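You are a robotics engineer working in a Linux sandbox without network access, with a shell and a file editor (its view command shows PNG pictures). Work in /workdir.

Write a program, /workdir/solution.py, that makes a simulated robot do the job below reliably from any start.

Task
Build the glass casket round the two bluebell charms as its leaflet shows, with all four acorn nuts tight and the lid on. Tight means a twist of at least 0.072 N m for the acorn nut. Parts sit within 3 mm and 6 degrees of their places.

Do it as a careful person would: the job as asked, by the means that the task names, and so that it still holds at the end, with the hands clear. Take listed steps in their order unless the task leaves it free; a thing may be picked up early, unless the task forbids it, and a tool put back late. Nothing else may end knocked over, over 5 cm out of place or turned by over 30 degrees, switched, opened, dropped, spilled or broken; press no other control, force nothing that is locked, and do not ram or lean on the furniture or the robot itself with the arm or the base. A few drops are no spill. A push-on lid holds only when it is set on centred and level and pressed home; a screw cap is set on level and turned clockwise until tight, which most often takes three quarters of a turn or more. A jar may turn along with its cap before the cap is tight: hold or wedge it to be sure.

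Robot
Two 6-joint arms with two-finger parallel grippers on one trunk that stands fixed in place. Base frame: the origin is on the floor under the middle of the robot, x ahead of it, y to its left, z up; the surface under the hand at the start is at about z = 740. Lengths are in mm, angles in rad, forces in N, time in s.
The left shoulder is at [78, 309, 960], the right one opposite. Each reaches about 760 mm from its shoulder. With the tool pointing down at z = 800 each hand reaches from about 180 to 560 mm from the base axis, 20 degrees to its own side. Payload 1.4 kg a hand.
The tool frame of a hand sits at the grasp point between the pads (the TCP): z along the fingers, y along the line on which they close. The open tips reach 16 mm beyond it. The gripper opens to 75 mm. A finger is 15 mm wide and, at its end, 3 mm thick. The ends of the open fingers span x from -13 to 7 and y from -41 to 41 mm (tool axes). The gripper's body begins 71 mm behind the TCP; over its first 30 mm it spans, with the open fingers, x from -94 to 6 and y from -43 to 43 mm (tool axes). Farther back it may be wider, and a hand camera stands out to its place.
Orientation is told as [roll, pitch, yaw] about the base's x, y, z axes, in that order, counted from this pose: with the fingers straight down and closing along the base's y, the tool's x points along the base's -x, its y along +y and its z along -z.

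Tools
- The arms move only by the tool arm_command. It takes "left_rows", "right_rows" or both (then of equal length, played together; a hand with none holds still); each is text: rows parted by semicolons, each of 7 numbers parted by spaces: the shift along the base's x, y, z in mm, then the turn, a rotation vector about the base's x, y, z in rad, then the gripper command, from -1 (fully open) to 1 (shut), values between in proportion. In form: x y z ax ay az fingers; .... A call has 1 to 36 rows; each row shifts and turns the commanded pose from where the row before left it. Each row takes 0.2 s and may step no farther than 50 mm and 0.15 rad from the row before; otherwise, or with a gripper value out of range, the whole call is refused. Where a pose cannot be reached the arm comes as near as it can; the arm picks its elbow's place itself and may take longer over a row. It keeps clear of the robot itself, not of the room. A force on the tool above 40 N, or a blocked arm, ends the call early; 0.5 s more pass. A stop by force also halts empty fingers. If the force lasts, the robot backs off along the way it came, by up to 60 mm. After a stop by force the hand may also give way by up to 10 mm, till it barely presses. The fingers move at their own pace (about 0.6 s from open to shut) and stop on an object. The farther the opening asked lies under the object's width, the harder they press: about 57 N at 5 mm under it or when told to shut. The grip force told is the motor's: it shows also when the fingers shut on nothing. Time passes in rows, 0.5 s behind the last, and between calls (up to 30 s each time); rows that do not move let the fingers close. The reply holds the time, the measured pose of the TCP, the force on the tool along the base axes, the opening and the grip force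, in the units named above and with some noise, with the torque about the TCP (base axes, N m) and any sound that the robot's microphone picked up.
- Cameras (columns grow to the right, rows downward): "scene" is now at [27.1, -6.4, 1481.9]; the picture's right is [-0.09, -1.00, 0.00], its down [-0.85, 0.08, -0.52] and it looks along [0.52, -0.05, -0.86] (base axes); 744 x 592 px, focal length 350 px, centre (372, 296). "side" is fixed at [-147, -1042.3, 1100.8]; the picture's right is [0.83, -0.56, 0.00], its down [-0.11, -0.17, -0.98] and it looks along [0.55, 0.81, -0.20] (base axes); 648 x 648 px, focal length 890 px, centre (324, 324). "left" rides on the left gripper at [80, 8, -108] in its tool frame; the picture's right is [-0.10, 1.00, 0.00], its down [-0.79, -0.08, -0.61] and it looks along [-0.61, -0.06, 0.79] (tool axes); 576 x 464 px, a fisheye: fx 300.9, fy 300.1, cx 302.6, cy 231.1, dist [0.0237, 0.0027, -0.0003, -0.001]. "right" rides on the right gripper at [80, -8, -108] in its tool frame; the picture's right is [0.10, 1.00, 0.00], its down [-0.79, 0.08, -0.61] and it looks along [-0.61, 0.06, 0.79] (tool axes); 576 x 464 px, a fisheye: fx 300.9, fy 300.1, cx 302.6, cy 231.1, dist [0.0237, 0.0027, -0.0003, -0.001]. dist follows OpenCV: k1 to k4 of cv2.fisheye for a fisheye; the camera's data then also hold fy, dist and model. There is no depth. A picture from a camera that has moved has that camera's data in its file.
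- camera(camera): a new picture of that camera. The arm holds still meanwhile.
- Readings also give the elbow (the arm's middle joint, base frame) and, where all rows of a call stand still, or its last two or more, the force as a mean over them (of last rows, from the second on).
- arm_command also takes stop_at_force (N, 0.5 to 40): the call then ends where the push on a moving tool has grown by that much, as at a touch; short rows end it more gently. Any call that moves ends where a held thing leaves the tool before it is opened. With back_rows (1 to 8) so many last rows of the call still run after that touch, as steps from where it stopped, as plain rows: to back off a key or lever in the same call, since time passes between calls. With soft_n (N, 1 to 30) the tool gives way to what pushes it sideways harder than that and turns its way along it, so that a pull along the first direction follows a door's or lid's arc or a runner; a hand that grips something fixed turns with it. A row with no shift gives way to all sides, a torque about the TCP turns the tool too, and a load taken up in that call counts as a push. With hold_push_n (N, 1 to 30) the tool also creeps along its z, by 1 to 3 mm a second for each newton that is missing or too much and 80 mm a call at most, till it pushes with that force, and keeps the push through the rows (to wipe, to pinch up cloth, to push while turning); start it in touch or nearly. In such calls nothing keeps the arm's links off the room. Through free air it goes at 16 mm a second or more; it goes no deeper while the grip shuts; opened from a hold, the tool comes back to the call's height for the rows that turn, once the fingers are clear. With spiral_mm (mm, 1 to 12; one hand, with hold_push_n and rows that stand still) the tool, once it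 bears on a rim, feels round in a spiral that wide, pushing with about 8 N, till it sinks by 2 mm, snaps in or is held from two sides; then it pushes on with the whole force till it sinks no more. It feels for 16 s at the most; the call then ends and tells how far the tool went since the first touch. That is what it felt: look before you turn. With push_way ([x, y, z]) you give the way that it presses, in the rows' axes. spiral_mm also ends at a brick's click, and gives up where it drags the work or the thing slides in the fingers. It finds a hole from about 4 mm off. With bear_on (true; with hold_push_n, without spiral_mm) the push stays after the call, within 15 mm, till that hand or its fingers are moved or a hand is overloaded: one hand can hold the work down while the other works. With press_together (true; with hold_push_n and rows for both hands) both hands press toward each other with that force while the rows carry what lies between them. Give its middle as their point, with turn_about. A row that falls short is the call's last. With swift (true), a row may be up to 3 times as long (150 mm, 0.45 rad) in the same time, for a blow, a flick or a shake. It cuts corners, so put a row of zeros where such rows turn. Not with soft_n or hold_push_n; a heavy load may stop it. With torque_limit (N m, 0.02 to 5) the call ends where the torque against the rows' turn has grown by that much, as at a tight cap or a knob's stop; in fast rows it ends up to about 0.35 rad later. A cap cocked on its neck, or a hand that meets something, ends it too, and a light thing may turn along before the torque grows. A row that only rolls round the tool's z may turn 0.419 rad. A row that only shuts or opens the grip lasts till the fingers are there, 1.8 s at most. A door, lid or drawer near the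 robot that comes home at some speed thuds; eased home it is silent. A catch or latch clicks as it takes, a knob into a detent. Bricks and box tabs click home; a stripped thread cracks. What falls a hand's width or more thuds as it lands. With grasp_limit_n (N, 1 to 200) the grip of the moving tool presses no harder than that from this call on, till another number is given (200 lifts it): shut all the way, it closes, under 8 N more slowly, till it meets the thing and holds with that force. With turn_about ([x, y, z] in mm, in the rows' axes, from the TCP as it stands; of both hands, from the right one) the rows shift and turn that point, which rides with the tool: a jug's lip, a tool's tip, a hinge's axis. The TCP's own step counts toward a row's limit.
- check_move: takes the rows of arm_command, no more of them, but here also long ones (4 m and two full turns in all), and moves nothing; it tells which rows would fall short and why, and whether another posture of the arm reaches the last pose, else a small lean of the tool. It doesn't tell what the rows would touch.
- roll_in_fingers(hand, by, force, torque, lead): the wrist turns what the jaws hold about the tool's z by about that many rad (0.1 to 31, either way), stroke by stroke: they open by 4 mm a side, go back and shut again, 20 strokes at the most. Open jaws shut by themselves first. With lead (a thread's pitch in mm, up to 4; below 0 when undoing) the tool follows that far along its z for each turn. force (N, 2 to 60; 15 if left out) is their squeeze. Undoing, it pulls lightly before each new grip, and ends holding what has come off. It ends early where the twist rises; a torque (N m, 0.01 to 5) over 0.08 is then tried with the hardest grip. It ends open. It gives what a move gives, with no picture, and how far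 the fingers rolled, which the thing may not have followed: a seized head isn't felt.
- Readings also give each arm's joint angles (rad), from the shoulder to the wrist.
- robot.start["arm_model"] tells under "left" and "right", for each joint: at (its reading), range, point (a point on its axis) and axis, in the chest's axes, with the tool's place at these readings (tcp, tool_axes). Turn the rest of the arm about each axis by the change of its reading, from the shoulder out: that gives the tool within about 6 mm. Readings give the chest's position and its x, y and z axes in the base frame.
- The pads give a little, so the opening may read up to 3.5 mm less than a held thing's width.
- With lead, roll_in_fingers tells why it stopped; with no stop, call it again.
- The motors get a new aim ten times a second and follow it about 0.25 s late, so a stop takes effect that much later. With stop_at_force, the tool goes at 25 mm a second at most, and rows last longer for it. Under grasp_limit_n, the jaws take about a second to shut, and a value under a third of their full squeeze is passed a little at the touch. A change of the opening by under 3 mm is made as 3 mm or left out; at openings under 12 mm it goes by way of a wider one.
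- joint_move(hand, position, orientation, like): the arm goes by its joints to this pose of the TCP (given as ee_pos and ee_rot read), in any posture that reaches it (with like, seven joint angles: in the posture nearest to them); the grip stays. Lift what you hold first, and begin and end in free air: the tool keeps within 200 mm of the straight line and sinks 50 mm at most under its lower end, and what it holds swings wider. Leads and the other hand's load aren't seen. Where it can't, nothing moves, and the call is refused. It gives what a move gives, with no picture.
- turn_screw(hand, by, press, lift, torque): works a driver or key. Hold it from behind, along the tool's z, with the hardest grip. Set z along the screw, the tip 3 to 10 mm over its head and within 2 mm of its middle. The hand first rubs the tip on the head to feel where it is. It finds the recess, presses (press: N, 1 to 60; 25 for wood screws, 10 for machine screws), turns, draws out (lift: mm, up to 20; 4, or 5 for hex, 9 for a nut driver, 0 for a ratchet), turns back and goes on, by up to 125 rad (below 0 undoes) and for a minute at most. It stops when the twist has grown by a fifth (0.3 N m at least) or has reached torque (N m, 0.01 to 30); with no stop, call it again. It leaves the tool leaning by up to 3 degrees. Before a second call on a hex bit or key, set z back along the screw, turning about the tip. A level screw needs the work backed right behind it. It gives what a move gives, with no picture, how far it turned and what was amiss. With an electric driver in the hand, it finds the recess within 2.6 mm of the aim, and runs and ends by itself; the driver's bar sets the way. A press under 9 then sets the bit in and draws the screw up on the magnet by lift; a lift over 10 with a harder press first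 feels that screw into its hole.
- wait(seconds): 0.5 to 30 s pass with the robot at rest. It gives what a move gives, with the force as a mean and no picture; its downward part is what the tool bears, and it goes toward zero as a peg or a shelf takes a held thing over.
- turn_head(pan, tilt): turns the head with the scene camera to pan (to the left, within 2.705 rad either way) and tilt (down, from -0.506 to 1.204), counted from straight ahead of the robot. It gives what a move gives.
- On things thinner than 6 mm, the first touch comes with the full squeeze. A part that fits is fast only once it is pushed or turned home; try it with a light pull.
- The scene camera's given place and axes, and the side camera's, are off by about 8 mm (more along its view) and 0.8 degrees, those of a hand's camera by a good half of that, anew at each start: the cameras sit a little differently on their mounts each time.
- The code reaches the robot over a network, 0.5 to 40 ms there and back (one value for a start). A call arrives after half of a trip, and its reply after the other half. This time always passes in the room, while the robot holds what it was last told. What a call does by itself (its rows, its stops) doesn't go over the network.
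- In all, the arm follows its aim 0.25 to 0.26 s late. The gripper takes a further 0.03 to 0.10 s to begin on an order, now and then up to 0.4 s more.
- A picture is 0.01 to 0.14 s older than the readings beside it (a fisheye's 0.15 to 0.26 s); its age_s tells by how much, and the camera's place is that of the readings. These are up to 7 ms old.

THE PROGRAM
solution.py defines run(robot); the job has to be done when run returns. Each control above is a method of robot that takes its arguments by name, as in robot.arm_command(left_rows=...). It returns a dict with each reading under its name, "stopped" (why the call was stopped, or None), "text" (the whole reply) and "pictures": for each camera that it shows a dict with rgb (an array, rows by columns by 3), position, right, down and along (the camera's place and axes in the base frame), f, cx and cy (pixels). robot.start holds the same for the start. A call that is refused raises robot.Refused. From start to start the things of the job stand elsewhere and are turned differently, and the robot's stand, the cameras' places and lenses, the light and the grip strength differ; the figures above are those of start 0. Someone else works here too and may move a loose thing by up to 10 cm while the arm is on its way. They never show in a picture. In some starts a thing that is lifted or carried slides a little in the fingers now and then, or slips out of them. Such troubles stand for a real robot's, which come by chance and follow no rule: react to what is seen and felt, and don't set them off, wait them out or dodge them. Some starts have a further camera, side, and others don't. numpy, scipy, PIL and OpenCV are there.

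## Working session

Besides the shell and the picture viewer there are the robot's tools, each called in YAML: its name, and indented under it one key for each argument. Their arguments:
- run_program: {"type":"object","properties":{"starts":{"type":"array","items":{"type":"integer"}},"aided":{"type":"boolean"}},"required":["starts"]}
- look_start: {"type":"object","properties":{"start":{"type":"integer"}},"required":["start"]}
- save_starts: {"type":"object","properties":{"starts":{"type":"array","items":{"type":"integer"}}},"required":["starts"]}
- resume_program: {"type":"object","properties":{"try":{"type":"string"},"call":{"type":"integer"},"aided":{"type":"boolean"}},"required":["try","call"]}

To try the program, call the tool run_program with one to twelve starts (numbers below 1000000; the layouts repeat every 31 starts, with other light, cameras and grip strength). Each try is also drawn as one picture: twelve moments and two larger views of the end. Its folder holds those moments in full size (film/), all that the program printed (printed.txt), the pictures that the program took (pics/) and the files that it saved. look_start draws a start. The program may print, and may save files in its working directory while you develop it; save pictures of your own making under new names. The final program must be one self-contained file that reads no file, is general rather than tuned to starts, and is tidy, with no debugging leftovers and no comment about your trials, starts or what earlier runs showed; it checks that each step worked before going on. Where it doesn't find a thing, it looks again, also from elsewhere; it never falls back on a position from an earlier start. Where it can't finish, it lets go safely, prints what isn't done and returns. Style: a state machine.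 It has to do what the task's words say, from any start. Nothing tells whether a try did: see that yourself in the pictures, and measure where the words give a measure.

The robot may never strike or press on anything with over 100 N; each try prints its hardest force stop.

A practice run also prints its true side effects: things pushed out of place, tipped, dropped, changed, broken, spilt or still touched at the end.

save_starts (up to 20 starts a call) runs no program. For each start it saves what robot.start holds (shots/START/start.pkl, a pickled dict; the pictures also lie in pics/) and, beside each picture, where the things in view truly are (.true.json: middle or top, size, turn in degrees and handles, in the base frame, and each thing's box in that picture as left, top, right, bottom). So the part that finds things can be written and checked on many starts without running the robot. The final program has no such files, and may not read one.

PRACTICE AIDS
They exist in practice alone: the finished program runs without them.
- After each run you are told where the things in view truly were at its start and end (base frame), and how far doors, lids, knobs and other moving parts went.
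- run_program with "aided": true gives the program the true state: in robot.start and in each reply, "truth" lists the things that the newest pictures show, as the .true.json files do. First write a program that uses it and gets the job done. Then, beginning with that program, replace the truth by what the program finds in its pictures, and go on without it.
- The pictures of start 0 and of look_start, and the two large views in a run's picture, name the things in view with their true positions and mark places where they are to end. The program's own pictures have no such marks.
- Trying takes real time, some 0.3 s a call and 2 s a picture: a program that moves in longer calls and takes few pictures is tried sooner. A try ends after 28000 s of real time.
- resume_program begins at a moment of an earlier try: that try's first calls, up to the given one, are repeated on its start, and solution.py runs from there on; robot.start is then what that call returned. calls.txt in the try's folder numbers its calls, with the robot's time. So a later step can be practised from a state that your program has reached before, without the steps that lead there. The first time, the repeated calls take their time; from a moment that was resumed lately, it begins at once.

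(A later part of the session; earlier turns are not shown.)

View /workdir/runs/045_start113/film.png

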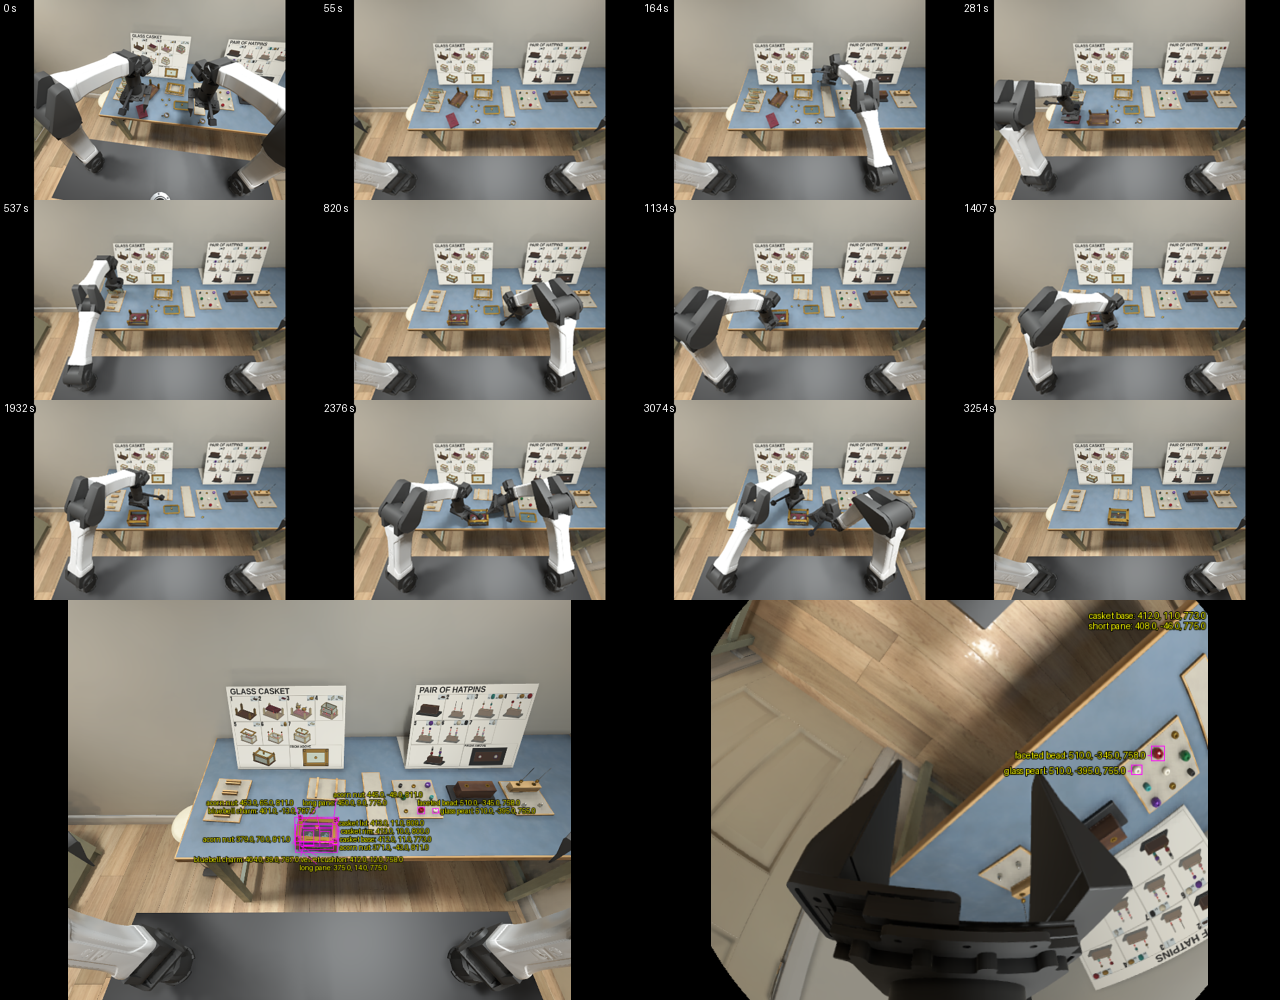

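```bash
cd /workdir && cat build.py && wc -l src/*.py && cat dev/main.py && cat dev/dbg.py | head -150
```

```text
import sys,glob,base64,zlib,pickle,pickletools,os
src=''.join(open(f).read() for f in sorted(glob.glob('/workdir/src/*.py')))
extra='';res={}
for n in sys.argv[1:]:
    if n.endswith('.pkl'):
        d=open(n,'rb').read();call=next(a for op,a,_ in pickletools.genops(d) if op.name.startswith('BININT'))
        t=[float(l.split()[1]) for l in open(os.path.dirname(n)+'/calls.txt') if l.split()[0]==str(call)][0]
        res[t]=base64.b64encode(zlib.compress(d));print(os.path.dirname(n).split('/')[-1],'call',call,'time',t)
    elif '=' in n: extra+='\n'+n+'\n'
    else: extra+='\n\n'+open('/workdir/dev/'+n+'.py').read()
if res: extra+='\nRESUME=%r\n'%res
open('/workdir/solution.py','w').write(src+extra)
compile(src+extra,'solution.py','exec')
   186 src/a_geometry.py
   309 src/b_vision.py
   197 src/c_shapes.py
   316 src/d_arm.py
   296 src/e_scene.py
   178 src/f_chart.py
   133 src/f_sight.py
   110 src/f_small.py
   241 src/g_handling.py
   226 src/g_survey.py
   327 src/h_worker.py
   173 src/i_reach.py
   246 src/j_nuts.py
   390 src/k_builder.py
  3328 total
STOP_AT=globals().get('STOP_AT');START_AT=globals().get('START_AT')
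_print=print
def print(*a):
    if a and not str(a[0]).startswith('['): tell(*a)
    else: _print(*a)
@guarded
def run(robot):
    if robot.start['time']>0: w,state=restore(robot);state=START_AT or state;w.setbacks=0
    else: w,state=Builder(robot),'survey';pickle.dump(robot.last_truth,open('truth0.pkl','wb'))
    t0=time.time()
    while state is not None and state!=STOP_AT:
        say('STATE',state,round(time.time()-t0),getattr(w,'reply',{}).get('time'))
        state=w.step(state)
        checkpoint('%04d_%s'%(CALLS[0],state),(w,state))
        if w.setbacks>MAXSET: break
    tell('END',state,'setbacks',w.setbacks,'tight',len(w.tight),'seated',sum(t.seated for t in w.scene.things))
import pickle, time, traceback, io, base64, zlib
np.set_printoptions(precision=2, suppress=True, linewidth=170)
LOG=[]
CALLS=[0]
def say(*a): print('[%d]'%CALLS[0],*[np.round(x,2) if isinstance(x,(float,np.floating)) else x for x in a])
def show(T): return '(%.1f %.1f %.1f yaw %.1f slant %.1f)'%(*T[:3,3],heading(T)/DEG,slant(T)/DEG)
def dif(A,B):
    e=between(A,B);return '(%.2f %.2f %.2f | %.2f %.2f %.2f)'%(*e[:3],*e[3:]/DEG)
class Spy:
    def __init__(s,r): s.r=r; s.start=r.start; s.Refused=r.Refused; s.last_truth=None; s.see(r.start)
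    def see(s,rep):
        if rep.get('truth'): s.last_truth=rep['truth']
    def __getattr__(s,n):
        def f(**k):
            CALLS[0]+=1
            rep=getattr(s.r,n)(**k); s.see(rep)
            if rep.get('stopped'): say('STOP',n,rep['stopped'])
            if 'sound' in rep.get('text','') or 'hear' in rep.get('text',''): say('SOUND',[l for l in rep['text'].split('\n') if 'sound' in l or 'hear' in l])
            return rep
        return f
_look=Arm.look
def look(self,*a,**k):
    v=_look(self,*a,**k); v.index=CALLS[0]
    LOG.append(dict(index=v.index,arm=self.name,q=v.q,slack=v.slack,gap=v.gap,pose=v.pose,tool=self.pose,mount=self.mount,errors=self.errors.copy(),lens={k:x for k,x in v.picture.items()},
        things=[(t.kind,t.pose.copy()) for t in self.scene.things],hold=self.hold,truth=self.rig.robot.last_truth))
    LOG[-1]['lens']['rgb']=cv2.imencode('.png',v.rgb)[1]
    return v
Arm.look=look
def dump(): pickle.dump(LOG,open('log.pkl','wb'))
class _P(pickle.Pickler):
    def persistent_id(s,o):
        if isinstance(o,type) and globals().get(o.__name__) is o: return o.__name__
        if isinstance(o,Spy): return '!robot'
        if isinstance(o,View): return ('!view',{k:v for k,v in o.picture.items() if k!='rgb'},cv2.imencode('.png',o.hidden)[1].tobytes())
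def checkpoint(name,obj):
    f=io.BytesIO();_P(f).dump((CALLS[0],obj));open('ck_%s.pkl'%name,'wb').write(f.getvalue());say('CHECKPOINT',name)
def blank(lens,h):
    h=cv2.imdecode(np.frombuffer(h,np.uint8),0);v=View({**lens,'rgb':np.zeros(h.shape+(3,),np.uint8)});v.hidden=h;return v
def restore(robot,data=None):
    class U(pickle.Unpickler):
        def persistent_load(s,i): return robot if i=='!robot' else None if i=='!none' else blank(*i[1:]) if type(i) is tuple else globals()[i]
    CALLS[0],obj=U(io.BytesIO(data or zlib.decompress(base64.b64decode(RESUME[min(RESUME,key=lambda t:abs(t-robot.start['time']))])))).load()
    w=obj[0];old=w.__dict__.pop('seated',[])
    for t in w.scene.things: t.__dict__.setdefault('seated',t in old);t.__dict__.setdefault('failures',[]);t.__dict__.setdefault('drags',0)
    for a in w.arms: a.__dict__.setdefault('rows_played',999)
    if not w.scene.all('guard'): w.scene.add('guard',np.eye(4))
    w.__dict__.setdefault('forgotten',[]);w.__dict__.setdefault('comebacks',0);w.__dict__.setdefault('bad_sites',[]);w.__dict__.setdefault('usual_cost',4)
    for t in w.scene.things: t.__dict__.setdefault('seat',w.base.parts.get(t));t.__dict__.setdefault('doubtful',False)
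    upgrade_arms(w)
    return obj
def upgrade_arms(w):
    if len(w.left.errors)==25: return
    for a in w.arms:
        a.errors=np.r_[a.errors,np.zeros(6)];a.middle=np.array([400.,300*a.side,950]);_,points,axes=chain(a.side,inverse(a.side,hand_pose(a.middle,0))[0]);a.trim=np.cross(axes,points-a.middle).T
    if w.sightings:
        old=np.array(w.anchors)[:,:3].copy()
        for _ in range(3): w._solve()
        T=rigid_match(old,np.array(w.anchors)[:,:3])
        for t in w.scene.things+[w.site]*bool(w.site):
            if t.kind not in('slab','guard'): t.pose=T@t.pose
        w.head_error=T@w.head_error;w.scene.outline=apply(T,np.c_[w.scene.outline,0*w.scene.outline[:,0]])[:,:2].astype(np.float32)
def truth_of(robot,name): return [t for t in robot.last_truth if t['name']==name]
def truth_survey(rig):
    robot=rig.robot;sc=rig.scene
    for a in rig.arms: a.swing([hand_pose((230,470*a.side,970),.7*a.side)]);a.parked=True
    rig.call('turn_head',pan=0,tilt=.95);robot.camera(camera='scene')
    for n,k,z in(('casket base','base',740),('casket rim','rim',757),('casket lid','lid',740),('velvet cushion','cushion',740),('casket rim','rim board',740),('acorn board','nut board',740)):
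        for t in truth_of(robot,n): sc.add(k,flat(*t['centre'][:2],z,(t['yaw']+90*(k=='nut board'))*DEG))
    ps=sorted(truth_of(robot,'long pane')+truth_of(robot,'short pane'),key=lambda t:t['centre'][0])
    c=np.mean([t['centre'] for t in ps],0);R=sc.add('rack',flat(*c[:2],740,ps[0]['yaw']*DEG))
    for k,t in enumerate(ps): R.parts[sc.add(t['name'],R.pose@shift(0,(k-1.5)*48,8))]=shift(0,(k-1.5)*48,8)
    for t in truth_of(robot,'bluebell charm'):
        T=flat(*t['centre'][:2],t['centre'][2]-6,t['yaw']*DEG+np.pi/2);sc.add('charm',T)
    for t in truth_of(robot,'acorn nut'):
        sc.add('nut',shift(*t['centre'])@pose(rz(t['yaw']*DEG)@rx(t['tilt']*DEG))@shift(z=-9))
def guarded(f):
    def run(robot):
        t0=time.time()
        try: f(Spy(robot))
        except Exception: print(traceback.format_exc()[-600:])
        finally: dump();say('real time',time.time()-t0)
    return run
MOVES=[]
_send=Arm.send
def send(self,aims,hold=2,**o):
    q0=self.q;r=_send(self,aims,hold,**o)
    MOVES.append(dict(call=CALLS[0],arm=self.name,known=self.aim_known,q0=q0,q=self.q,qa=inverse(self.side,self.aim)[0],n=len(aims),hold=hold,force=self.force,pose=self.pose,gap=self.gap,opt=o));return r
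Arm.send=send
_dump=dump
def dump(): _dump();pickle.dump(MOVES,open('moves.pkl','wb'))
_sight=sight
def sight(rig,view,thing,*a,**k):
    old=thing.pose;an=thing.anchor;r=_sight(rig,view,thing,*a,**k)
    if not QUIET or not r: say('sight',view.arm.name,thing.kind,r,dif(old,thing.pose),an,thing.anchor)
    return r
QUIET=False
_say=say
DETAIL=[]
def say(*a):
    line='[%d] '%CALLS[0]+' '.join(str(np.round(x,2) if isinstance(x,(float,np.floating)) else x) for x in a)
    DETAIL.append(line)
    if not QUIET: print(line)
def tell(*a): say(*a);QUIET and print(DETAIL[-1])
_dump2=dump
def dump(): _dump2();open('detail.txt','w').write('\n'.join(DETAIL)+'\n')
def sight(rig,view,thing,*a,**k):
    old=thing.pose;an=thing.anchor;r=_sight(rig,view,thing,*a,**k);say('sight',view.arm.name,thing.kind,r,dif(old,thing.pose),an,thing.anchor);return r
```

```bash
cd /workdir && export OMP_NUM_THREADS=1 && python3 build.py dbg QUIET=True MAXSET=8 main && python3 lint.py; cat src/k_builder.py
```

```text
unused behind in hide
unused a in turned
unused at in edges
unused trials in refine
unused i in genexpr
unused xx in edge_maps
unused xy in edge_maps
unused yy in edge_maps
unused across in edge_maps
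unused sight in search
unused root in gripper_solids
unused thick in gripper_points
unused axes in limb
unused q0 in swing_aims
unused anchor in _solve
unused level in ways_to
unused inward in ways_to
unused step in climb
unused step in contrast
unused x in contrast
unused tilts in fit_anyhow
unused uv in bail_merit
unused normal in bail_merit
unused T in fit_charm
unused free in fit_nut
unused floor in grips
unused tilts in rake_grips
unused deep in rake_grips
unused gain in search_table
unused pads in check_hold
unused spread in inspect
unused step in slide_cost
unused inward in plan_rack
unused step in plan_rack_home
unused ways in uprighting
unused choices in laying_ready
unused axis in start_nut
unused points in plan_steadying
undefined traceback in step
unused now in sites
unused points in place_base
unused x in charm_seats
unused y in charm_seats
unused taken in charm_seats
unused taken in free_slots
set()


# ---------------------------------------------------------------- the job

CUSHION_SEATS = [flat(0, 0, FLOOR, turn) for turn in HALVES]
SLOTS = {"long pane": [flat(0, y, FLOOR, 0) for y in (37, -37)], "short pane": [flat(x, 0, FLOOR, np.pi / 2) for x in (57, -57)]}
RIM_SEATS = [flat(0, 0, POST_TOP, turn) for turn in HALVES]
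LID_SEATS = [flat(0, 0, POST_TOP - 2, turn) for turn in HALVES]
BAIL_TIP, PANE_FACE = 35.2, 35.5
FOOTPRINT = np.array(patch(65, 45, 4, 16))
SITE_MARKS = np.c_[np.vstack([STUDS, (0, 37), (0, -37), (57, 0), (-57, 0)]), np.zeros(8)]
# How far from its seat a part may be seen: mm across, mm up, degrees of tilt and of turn. A pane's seat is felt rather than seen.
BOUNDS = {"cushion": (1.8, 1.5, 2, 2.5), "charm": (2, 1.6, 3.5, 4), "long pane": (4, 8, 6, 6), "short pane": (4, 8, 6, 6),
          "rim": (2.5, 3, 2.5, 2), "lid": (2, 1.8, 2, 2.5)}
SETBACKS_IN_A_ROW, SETBACKS_IN_ALL, IDLE_STEPS = 10, 45, 130


class Builder(Fastener):
    """The states. Each does one piece of the job, checks it, and names the state that follows."""

    def __init__(self, robot):
        super().__init__(robot)
        self.nuts, self.tight = {}, set()
        self.lost, self.interrupted = [], None
        self.usual_cost, self.bad_sites = np.inf, []
        self.progress = self.setbacks = self.recent_setbacks = self.idle_steps = self.comebacks = 0

    def step(self, state):
        self.attempt = None
        try:
            following = getattr(self, state)()
        except Exception as trouble:
            print("%s: %s" % (state, trouble))
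            say(*[] if isinstance(trouble, Trouble) else [print(traceback.format_exc()[-900:])])
            self.note_setback(state, trouble)
            following = "recover"
        self.idle_steps += 1
        progress = sum(thing.seated for thing in self.scene.things) + len(self.tight)
        if progress > self.progress:
            self.progress, self.recent_setbacks, self.idle_steps = progress, 0, 0
        if following is None or state == "give_up":
            return None
        if self.recent_setbacks > SETBACKS_IN_A_ROW or self.setbacks > SETBACKS_IN_ALL or self.idle_steps > IDLE_STEPS:
            return "give_up"
        return "bring_back" if following in ("fit_charms", "fit_panes", "fit_nuts", "tighten_nuts") and self.astray() else following

    def note_setback(self, state, trouble):
        self.setbacks, self.recent_setbacks = self.setbacks + 1, self.recent_setbacks + 1
        if isinstance(trouble, Lost) and trouble.thing not in self.lost:
            self.lost.append(trouble.thing)
        if isinstance(trouble, Astray):
            self.bad_sites.append(self.base.pose)
        if self.attempt is not None:
            thing, chosen = self.attempt
            thing.failures.append((chosen.arm, chosen.grip))
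        if state != "recover":
            self.interrupted = state

    def unseated(self, *kinds):
        return [thing for thing in self.scene.all(*kinds) if not thing.seated]

    def survey(self):
        self.take_stock()
        self.calibrate_arms()
        return "find_parts"

    def find_parts(self):
        if self.missing():
            self.search_table((self.scene.all("nut board") + [self.base])[0].place)
        return "place_base"

    def site_cost(self, T):
        """What speaks against a pose of the casket: each stud needs an upright hand, and both arms must get at it."""
        points = apply(T, SITE_MARKS)[:, :2]
        studs = np.min([norm(points[:4] - shoulder(side)[:2], axis=1) for side in (1, -1)], axis=0)
        if studs.max() > 490:
            return np.inf
        pane_arm, rim_arm = (self.nearest_arm(self.scene.one(kind).place) for kind in ("rack", "rim"))
        slots = norm(points[4:] - shoulder(pane_arm.side)[:2], axis=1)
        over = np.r_[studs - 415, (studs - 460) * 3, (slots - 450) * 0.6, (rim_arm.distance(T[:3, 3]) - 470) * 0.6, (290 - points[:4, 0]) * 1.5]
        edge = self.scene.inside(apply(T, np.c_[CORNERS * (65, 45), np.zeros(4)])).min()
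        # The arms get in each other's way unless the casket stands across the robot's midline.
        ahead, aside, askew = T[0, 3], abs(T[1, 3]), wrap(heading(T) - np.pi / 2, np.pi) / DEG
        crossing = (aside / 25) ** 2 + (askew / 12) ** 2 + max(aside + 1.1 * (ahead - 370) - 100, 0) ** 2 / 10
        tried = sum(norm((T - bad)[:2, 3]) < 25 and abs(wrap(heading(T) - heading(bad), np.pi)) < 0.2 for bad in self.bad_sites)
        return (np.maximum(over, 0) ** 2).sum() / 150 + crossing + max(20 - edge, 0) / 2 + max(6 - edge, 0) ** 2 + 30 * tried

    def sites(self):
        """Poses for the casket with their costs, the best first. None is turned from its present pose by over a quarter."""
        now = heading(self.base.pose)
        poses = [flat(x, y, TABLE, now + wrap(yaw - now, np.pi))
                 for x, y, yaw in itertools.product(range(280, 471, 10), range(-160, 161, 10), np.arange(12) * np.pi / 12)]
        return sorted(((T, self.site_cost(T)) for T in poses), key=lambda site: site[1])

    def choose_site(self):
        loose, rack = self.unseated("cushion", "lid", *SMALL), self.scene.one("rack")
        chosen, least = None, np.inf
        for T, cost in self.sites():
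            if cost >= least:
                break
            points = apply(T, FOOTPRINT)
            room = self.scene.clearance(points, [self.base, *self.base.parts, *loose], table=False)
            if room > 4:
                cost += max(25 - room, 0) / 3 + max(60 - rack.distance(points).min(), 0) / 6
                cost += sum(4 for thing in loose if thing.distance(points).min() < 20)
                chosen, least = (T, cost) if cost < least else (chosen, least)
        if chosen is None:
            raise Trouble("no room to build the casket")
        say('site', show(chosen), least)
        return Thing("base", chosen)

    def place_base(self):
        self.site = self.site or self.choose_site()
        miss = between(self.base.pose, self.site.pose)
        if norm(miss[:2]) < 10 and abs(wrap(miss[5], np.pi)) < 0.12:
            self.site, self.usual_cost = None, self.site_cost(self.base.pose)
            return "fit_cushion"
        points = apply(self.site.pose, FOOTPRINT)
        in_the_way = [thing for thing in self.unseated("cushion", "lid", *SMALL) if self.carrier(thing) is None and thing.distance(points).min() < 20]
        if in_the_way:
            self.put_aside(in_the_way[0])
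            return "place_base"
        chosen = plan(self, self.base, [(self.site.pose @ pose(rz(turn)), 0) for turn in HALVES])
        if chosen is None:
            self.free(self.base)
            return "place_base"
        self.shift_to(self.base, chosen)
        self.look_again(chosen.arm, self.base)
        return "place_base"

    def astray(self):
        """Whether the casket has been moved to a much worse place, and is in a state to be carried or slid."""
        movable = not self.unseated("rim") or not any(part.kind in PANES for part in self.base.parts)
        return movable and self.comebacks < 4 and len(self.tight) < 4 and self.site_cost(self.base.pose) > self.usual_cost + 8

    def bring_back(self):
        self.comebacks += 1
        if self.unseated("rim"):
            return "place_base"
        loose, now = self.unseated("lid", "nut"), self.site_cost(self.base.pose)
        sites = [(T, cost + min(self.slide_cost(self.base, T), self.slide_cost(self.base, T, loose) + 6))
                 for T, cost in self.sites()[:250] if cost < now - 3]
        chosen = plan(self, self.base, sites, casket_grips())
        if chosen is None:
            self.usual_cost = now
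            return "fit_nuts"
        self.site = Thing("base", chosen.target)
        for thing in loose:
            if self.slide_cost(self.base, chosen.target, set(self.scene.things) - {thing}) == np.inf:
                self.put_aside(thing)
        self.site = None
        self.drag(self.base, chosen)
        self.usual_cost = max(self.usual_cost, self.site_cost(chosen.target))
        return "fit_nuts"

    def seat_of(self, chosen):
        return inv(self.base.pose) @ chosen.target

    def leave(self, arm, seat, opening):
        """Lets go of a part in the casket, and looks at it."""
        thing = arm.held
        self.base.parts[thing] = thing.seat = seat
        thing.doubtful = True
        release(arm, opening, 50)
        self.base.put(self.base.pose)
        self.judge(arm, thing)

    def judge(self, arm, thing):
        """A part counts as seated if it is seen within its bounds, which widen a little with each miss."""
        thing.seated = False
        found = self.inspect(arm, thing)
        thing.doubtful = False
        miss, misses = between(thing.seat, found), min(thing.misses, 2)
        offsets = np.array([norm(miss[:2]), miss[2], norm(miss[3:5]) / DEG, abs(miss[5]) / DEG])
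        thing.seated = (offsets < np.array(BOUNDS[thing.kind]) * (1 + 0.2 * misses)).all()
        if thing.kind == "charm":
            thing.seated &= abs(apply(found, (BAIL_TIP, 0, 0))[1]) < PANE_FACE + 0.5 + 0.3 * misses
        if not thing.seated or thing.kind in ("cushion", "charm"):
            self.base.parts[thing] = found
            self.base.put(self.base.pose)
        if not thing.seated:
            thing.misses += 1
            raise Trouble("the %s is not in its place" % thing.kind)

    def check_parts(self):
        """After a setback, looks at the parts in the casket that have not been seen to sit well since."""
        for thing in [part for part in self.base.parts if part.doubtful]:
            arm = self.nearest_arm(thing.place)
            arm.grip = -1.0
            arm.travel(arm.viewpoint(thing.middle, 0.65, distance=70))
            self.judge(arm, thing)
        return "fit_cushion"

    def fit_cushion(self):
        for cushion in self.unseated("cushion"):
            chosen = self.plan_for(cushion, CUSHION_SEATS)
            seat, arm = self.seat_of(chosen), self.fetch(cushion, chosen)
            self.line_up(arm, seat, 3.5, 0.6)
            self.leave(arm, seat, 66)
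        return "fit_charms"

    def charm_seats(self):
        """The free recesses. Both bails point the same way across the casket, and keep clear of the panes."""
        cushion, seats = self.base.parts[self.scene.one("cushion")], []
        for x, y, _ in apply(cushion, [(RECESS, 0, 0), (-RECESS, 0, 0)]):
            seats += [flat(x, np.clip(-0.7 * way, y - 0.45, y + 0.45), FLOOR + RECESS_FLOOR, way * np.pi / 2)
                      for way in (1, -1) if way * cushion[1, 3] < 0.6]
        for taken in (self.base.parts[charm] for charm in self.scene.all("charm") if charm.seated):
            seats = [seat for seat in seats if seat[0, 3] * taken[0, 3] < 0 < seat[1, 0] * taken[1, 0]]
        return seats

    def fit_charms(self):
        charms = self.unseated("charm")
        if not charms:
            return "fit_panes"
        charm = min(charms, key=lambda charm: (norm((charm.place - self.base.place)[:2]) > 60, pick_cost(self, charm)))
        chosen = self.plan_for(charm, self.charm_seats())
        seat, arm = self.seat_of(chosen), self.fetch(charm, chosen)
        self.line_up(arm, seat, 3.8, 0.6)
        self.leave(arm, seat, 40)
        return "fit_charms"

    def free_slots(self, kind):
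        taken = [self.base.parts[pane][:3, 3] for pane in self.scene.all(kind) if pane.seated]
        return [slot for slot in SLOTS[kind] if all(norm(slot[:3, 3] - place) > 5 for place in taken)]

    def faces_bails(self, slot):
        return any(slot[1, 3] * seat[1, 0] > 30 for part, seat in self.base.parts.items() if part.kind == "charm")

    def fit_panes(self):
        """The pane next to the bails goes in first, before anything can jolt a charm into its way."""
        rack, panes = self.scene.one("rack"), self.unseated(*SLOTS)
        if not panes:
            return "return_rack"
        plans = [(plan(self, pane, [(self.base.pose @ slot @ pose(rz(turn)), 0) for turn in HALVES], end_cost=seating_cost), pane, slot)
                 for pane in [pane for pane in panes if pane in self.base.parts] or panes for slot in self.free_slots(pane.kind)]
        chosen, pane, _ = min(plans, key=lambda entry: np.inf if entry[0] is None else entry[0].cost - 15 * self.faces_bails(entry[2]))
        if chosen is None or chosen.cost > 30 and pane in rack.parts:
            sliding = self.plan_rack() if pane in rack.parts else None
            if sliding is not None or chosen is None:
                self.drag(rack, sliding)
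                return "fit_panes"
        seat, arm = self.seat_of(chosen), self.fetch(pane, chosen)
        self.insert(arm, seat, POST_TOP - FLOOR, 0.5)
        self.leave(arm, seat, 12)
        return "fit_panes"

    def return_rack(self):
        if self.rack_home is None:
            return "gather_nuts"
        away = between(self.rack_home, self.scene.one("rack").pose)
        chosen = self.plan_rack_home() if norm(away[:2]) > 38 or abs(away[5]) > 22 * DEG else None
        if chosen is None:
            return "gather_nuts"
        self.drag(self.scene.one("rack"), chosen)
        return "return_rack"

    def gather_nuts(self):
        """Brings far nuts near while the rim is still there to rake with."""
        for nut in self.unseated("nut") if self.unseated("rim") else ():
            if pick_cost(self, nut) > 12:
                if not nut.studied:
                    self.study(nut)
                chosen = self.uprighting(nut, self.arms) or plan(self, nut, self.resting_poses(nut))
                if chosen is None or chosen.cost > 40:
                    self.free(nut)
                else:
                    self.shift_to(nut, chosen)
                    self.study(nut)
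                return "gather_nuts"
        return "fit_rim"

    def fit_rim(self):
        for rim in self.unseated("rim"):
            chosen = self.plan_for(rim, RIM_SEATS)
            seat, arm = self.seat_of(chosen), self.fetch(rim, chosen)
            self.insert(arm, seat, STUD_TOP - POST_TOP, 0.6)
            self.leave(arm, seat, 24)
        return "fit_nuts"

    def fit_nuts(self):
        for k, nut in self.nuts.items():
            if nut not in self.tight:
                self.run_down(nut, STUDS[k])
        free = [k for k in range(4) if k not in self.nuts]
        if not free:
            return "tighten_nuts"
        k, nut = min(itertools.product(free, self.unseated("nut")),
                     key=lambda pair: self.stud_arm(STUDS[pair[0]]).distance(pair[1].middle))
        self.start_nut(self.fetch(nut, self.plan_nut(nut, STUDS[k])), STUDS[k])
        self.nuts[k], nut.seated = nut, True
        return "fit_nuts"

    def tighten_nuts(self):
        for k in (0, 2, 1, 3):
            if self.nuts[k] not in self.tight:
                self.tighten(self.nuts[k], STUDS[k])
                self.tight.add(self.nuts[k])
        return "fit_lid"

    def fit_lid(self):
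        for lid in self.unseated("lid"):
            chosen = self.plan_for(lid, LID_SEATS)
            seat, arm = self.seat_of(chosen), self.fetch(lid, chosen)
            self.insert(arm, seat, 6, 0.6, 22)
            self.leave(arm, seat, 34)
        return "finish"

    def finish(self):
        for arm in self.arms:
            arm.grip = -1.0
            arm.park()
        return None

    def clear_hands(self):
        for arm in self.arms:
            if arm.busy or arm.room(arm.pose) < 10:
                if arm.held is None and arm.gap > 3:
                    arm.open_to(max(arm.gap, 26))
                arm.rise(40)
            arm.busy = False
        for arm in self.arms:
            if arm.held is not None:
                arm.returns += 1
                if arm.returns < 3:
                    self.put_back(arm)
                else:
                    self.lost.append(arm.held)
                    self.let_go(arm)

    def forget(self, thing):
        """Takes a charm or nut out of the scene, to be sought anew."""
        self.scene.things.remove(thing)
        self.forgotten.append(thing)
        self.base.parts.pop(thing, None)
        self.nuts = {k: nut for k, nut in self.nuts.items() if nut is not thing}

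    def find_pane(self, pane):
        """Looks whether a pane has dropped into one of the casket's slots or back into its groove."""
        rack = self.scene.one("rack")
        for holder, seats in ((self.base, SLOTS[pane.kind]), (rack, [rack.parts.get(pane, pane.groove)])):
            holder.parts.pop(pane, None)
            for seat in seats:
                if all(norm((seat - other)[:3, 3]) > 5 for other in holder.parts.values()):
                    T = holder.pose @ seat
                    view = self.look_at(T[:3, 3] + 25 * UP, wrap(heading(T) + np.pi / 2 - self.nearest_arm(T[:3, 3]).azimuth(T[:3, 3]), np.pi), 70)
                    sight(self, view, holder)
                    fit = best(refine([view], pane.shape, holder.pose @ seat @ shift(x), (6, 0.5, 0.5, 0.05, 0.005, 0.005), axes=T[:3, :3])
                               for x in (range(-18, 19, 6) if holder is rack else [0]))
                    say('   pane', holder.kind, fit.score, dif(T, fit.pose))
                    if fit.score > 0.4:
                        holder.parts[pane] = inv(holder.pose) @ fit.pose
                        return holder.put(holder.pose)
        raise Lost(pane, "is not found")

    def recover(self):
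        """Gets the hands free and clear, and finds again what was lost."""
        self.clear_hands()
        near = self.base.place
        while self.lost:
            thing = self.lost[-1]
            if thing.kind in SMALL and thing in self.scene.things:
                self.forget(thing)
                near = thing.middle
            elif thing.kind in PANES:
                self.find_pane(thing)
            elif thing.kind in LARGE:
                self.base.parts.pop(thing, None)
                self.find_again(thing)
            self.lost.pop()
        if self.interrupted != "survey" and self.missing():
            self.search_table(near, self.interrupted != "find_parts")
        if self.interrupted == "fit_panes" and any(map(self.faces_bails, self.free_slots("long pane"))):
            for charm in self.scene.all("charm"):
                charm.doubtful, charm.misses = charm.seated or charm.doubtful, 2
        return self.interrupted if self.interrupted in ("survey", "find_parts", "place_base", "finish") else "check_parts"

    def give_up(self):
        lacking = [thing.kind for thing in self.unseated("cushion", "charm", *SLOTS, "rim", "nut", "lid")] + self.missing()
        print("Not done. Not in place: %s. Nuts tight: %d of 4." % (", ".join(lacking) or "nothing", len(self.tight)))
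        for _ in range(4):
            with contextlib.suppress(Trouble):
                self.clear_hands()
                return self.finish()


def run(robot):
    builder, state = Builder(robot), "survey"
    while state is not None:
        state = builder.step(state)
```

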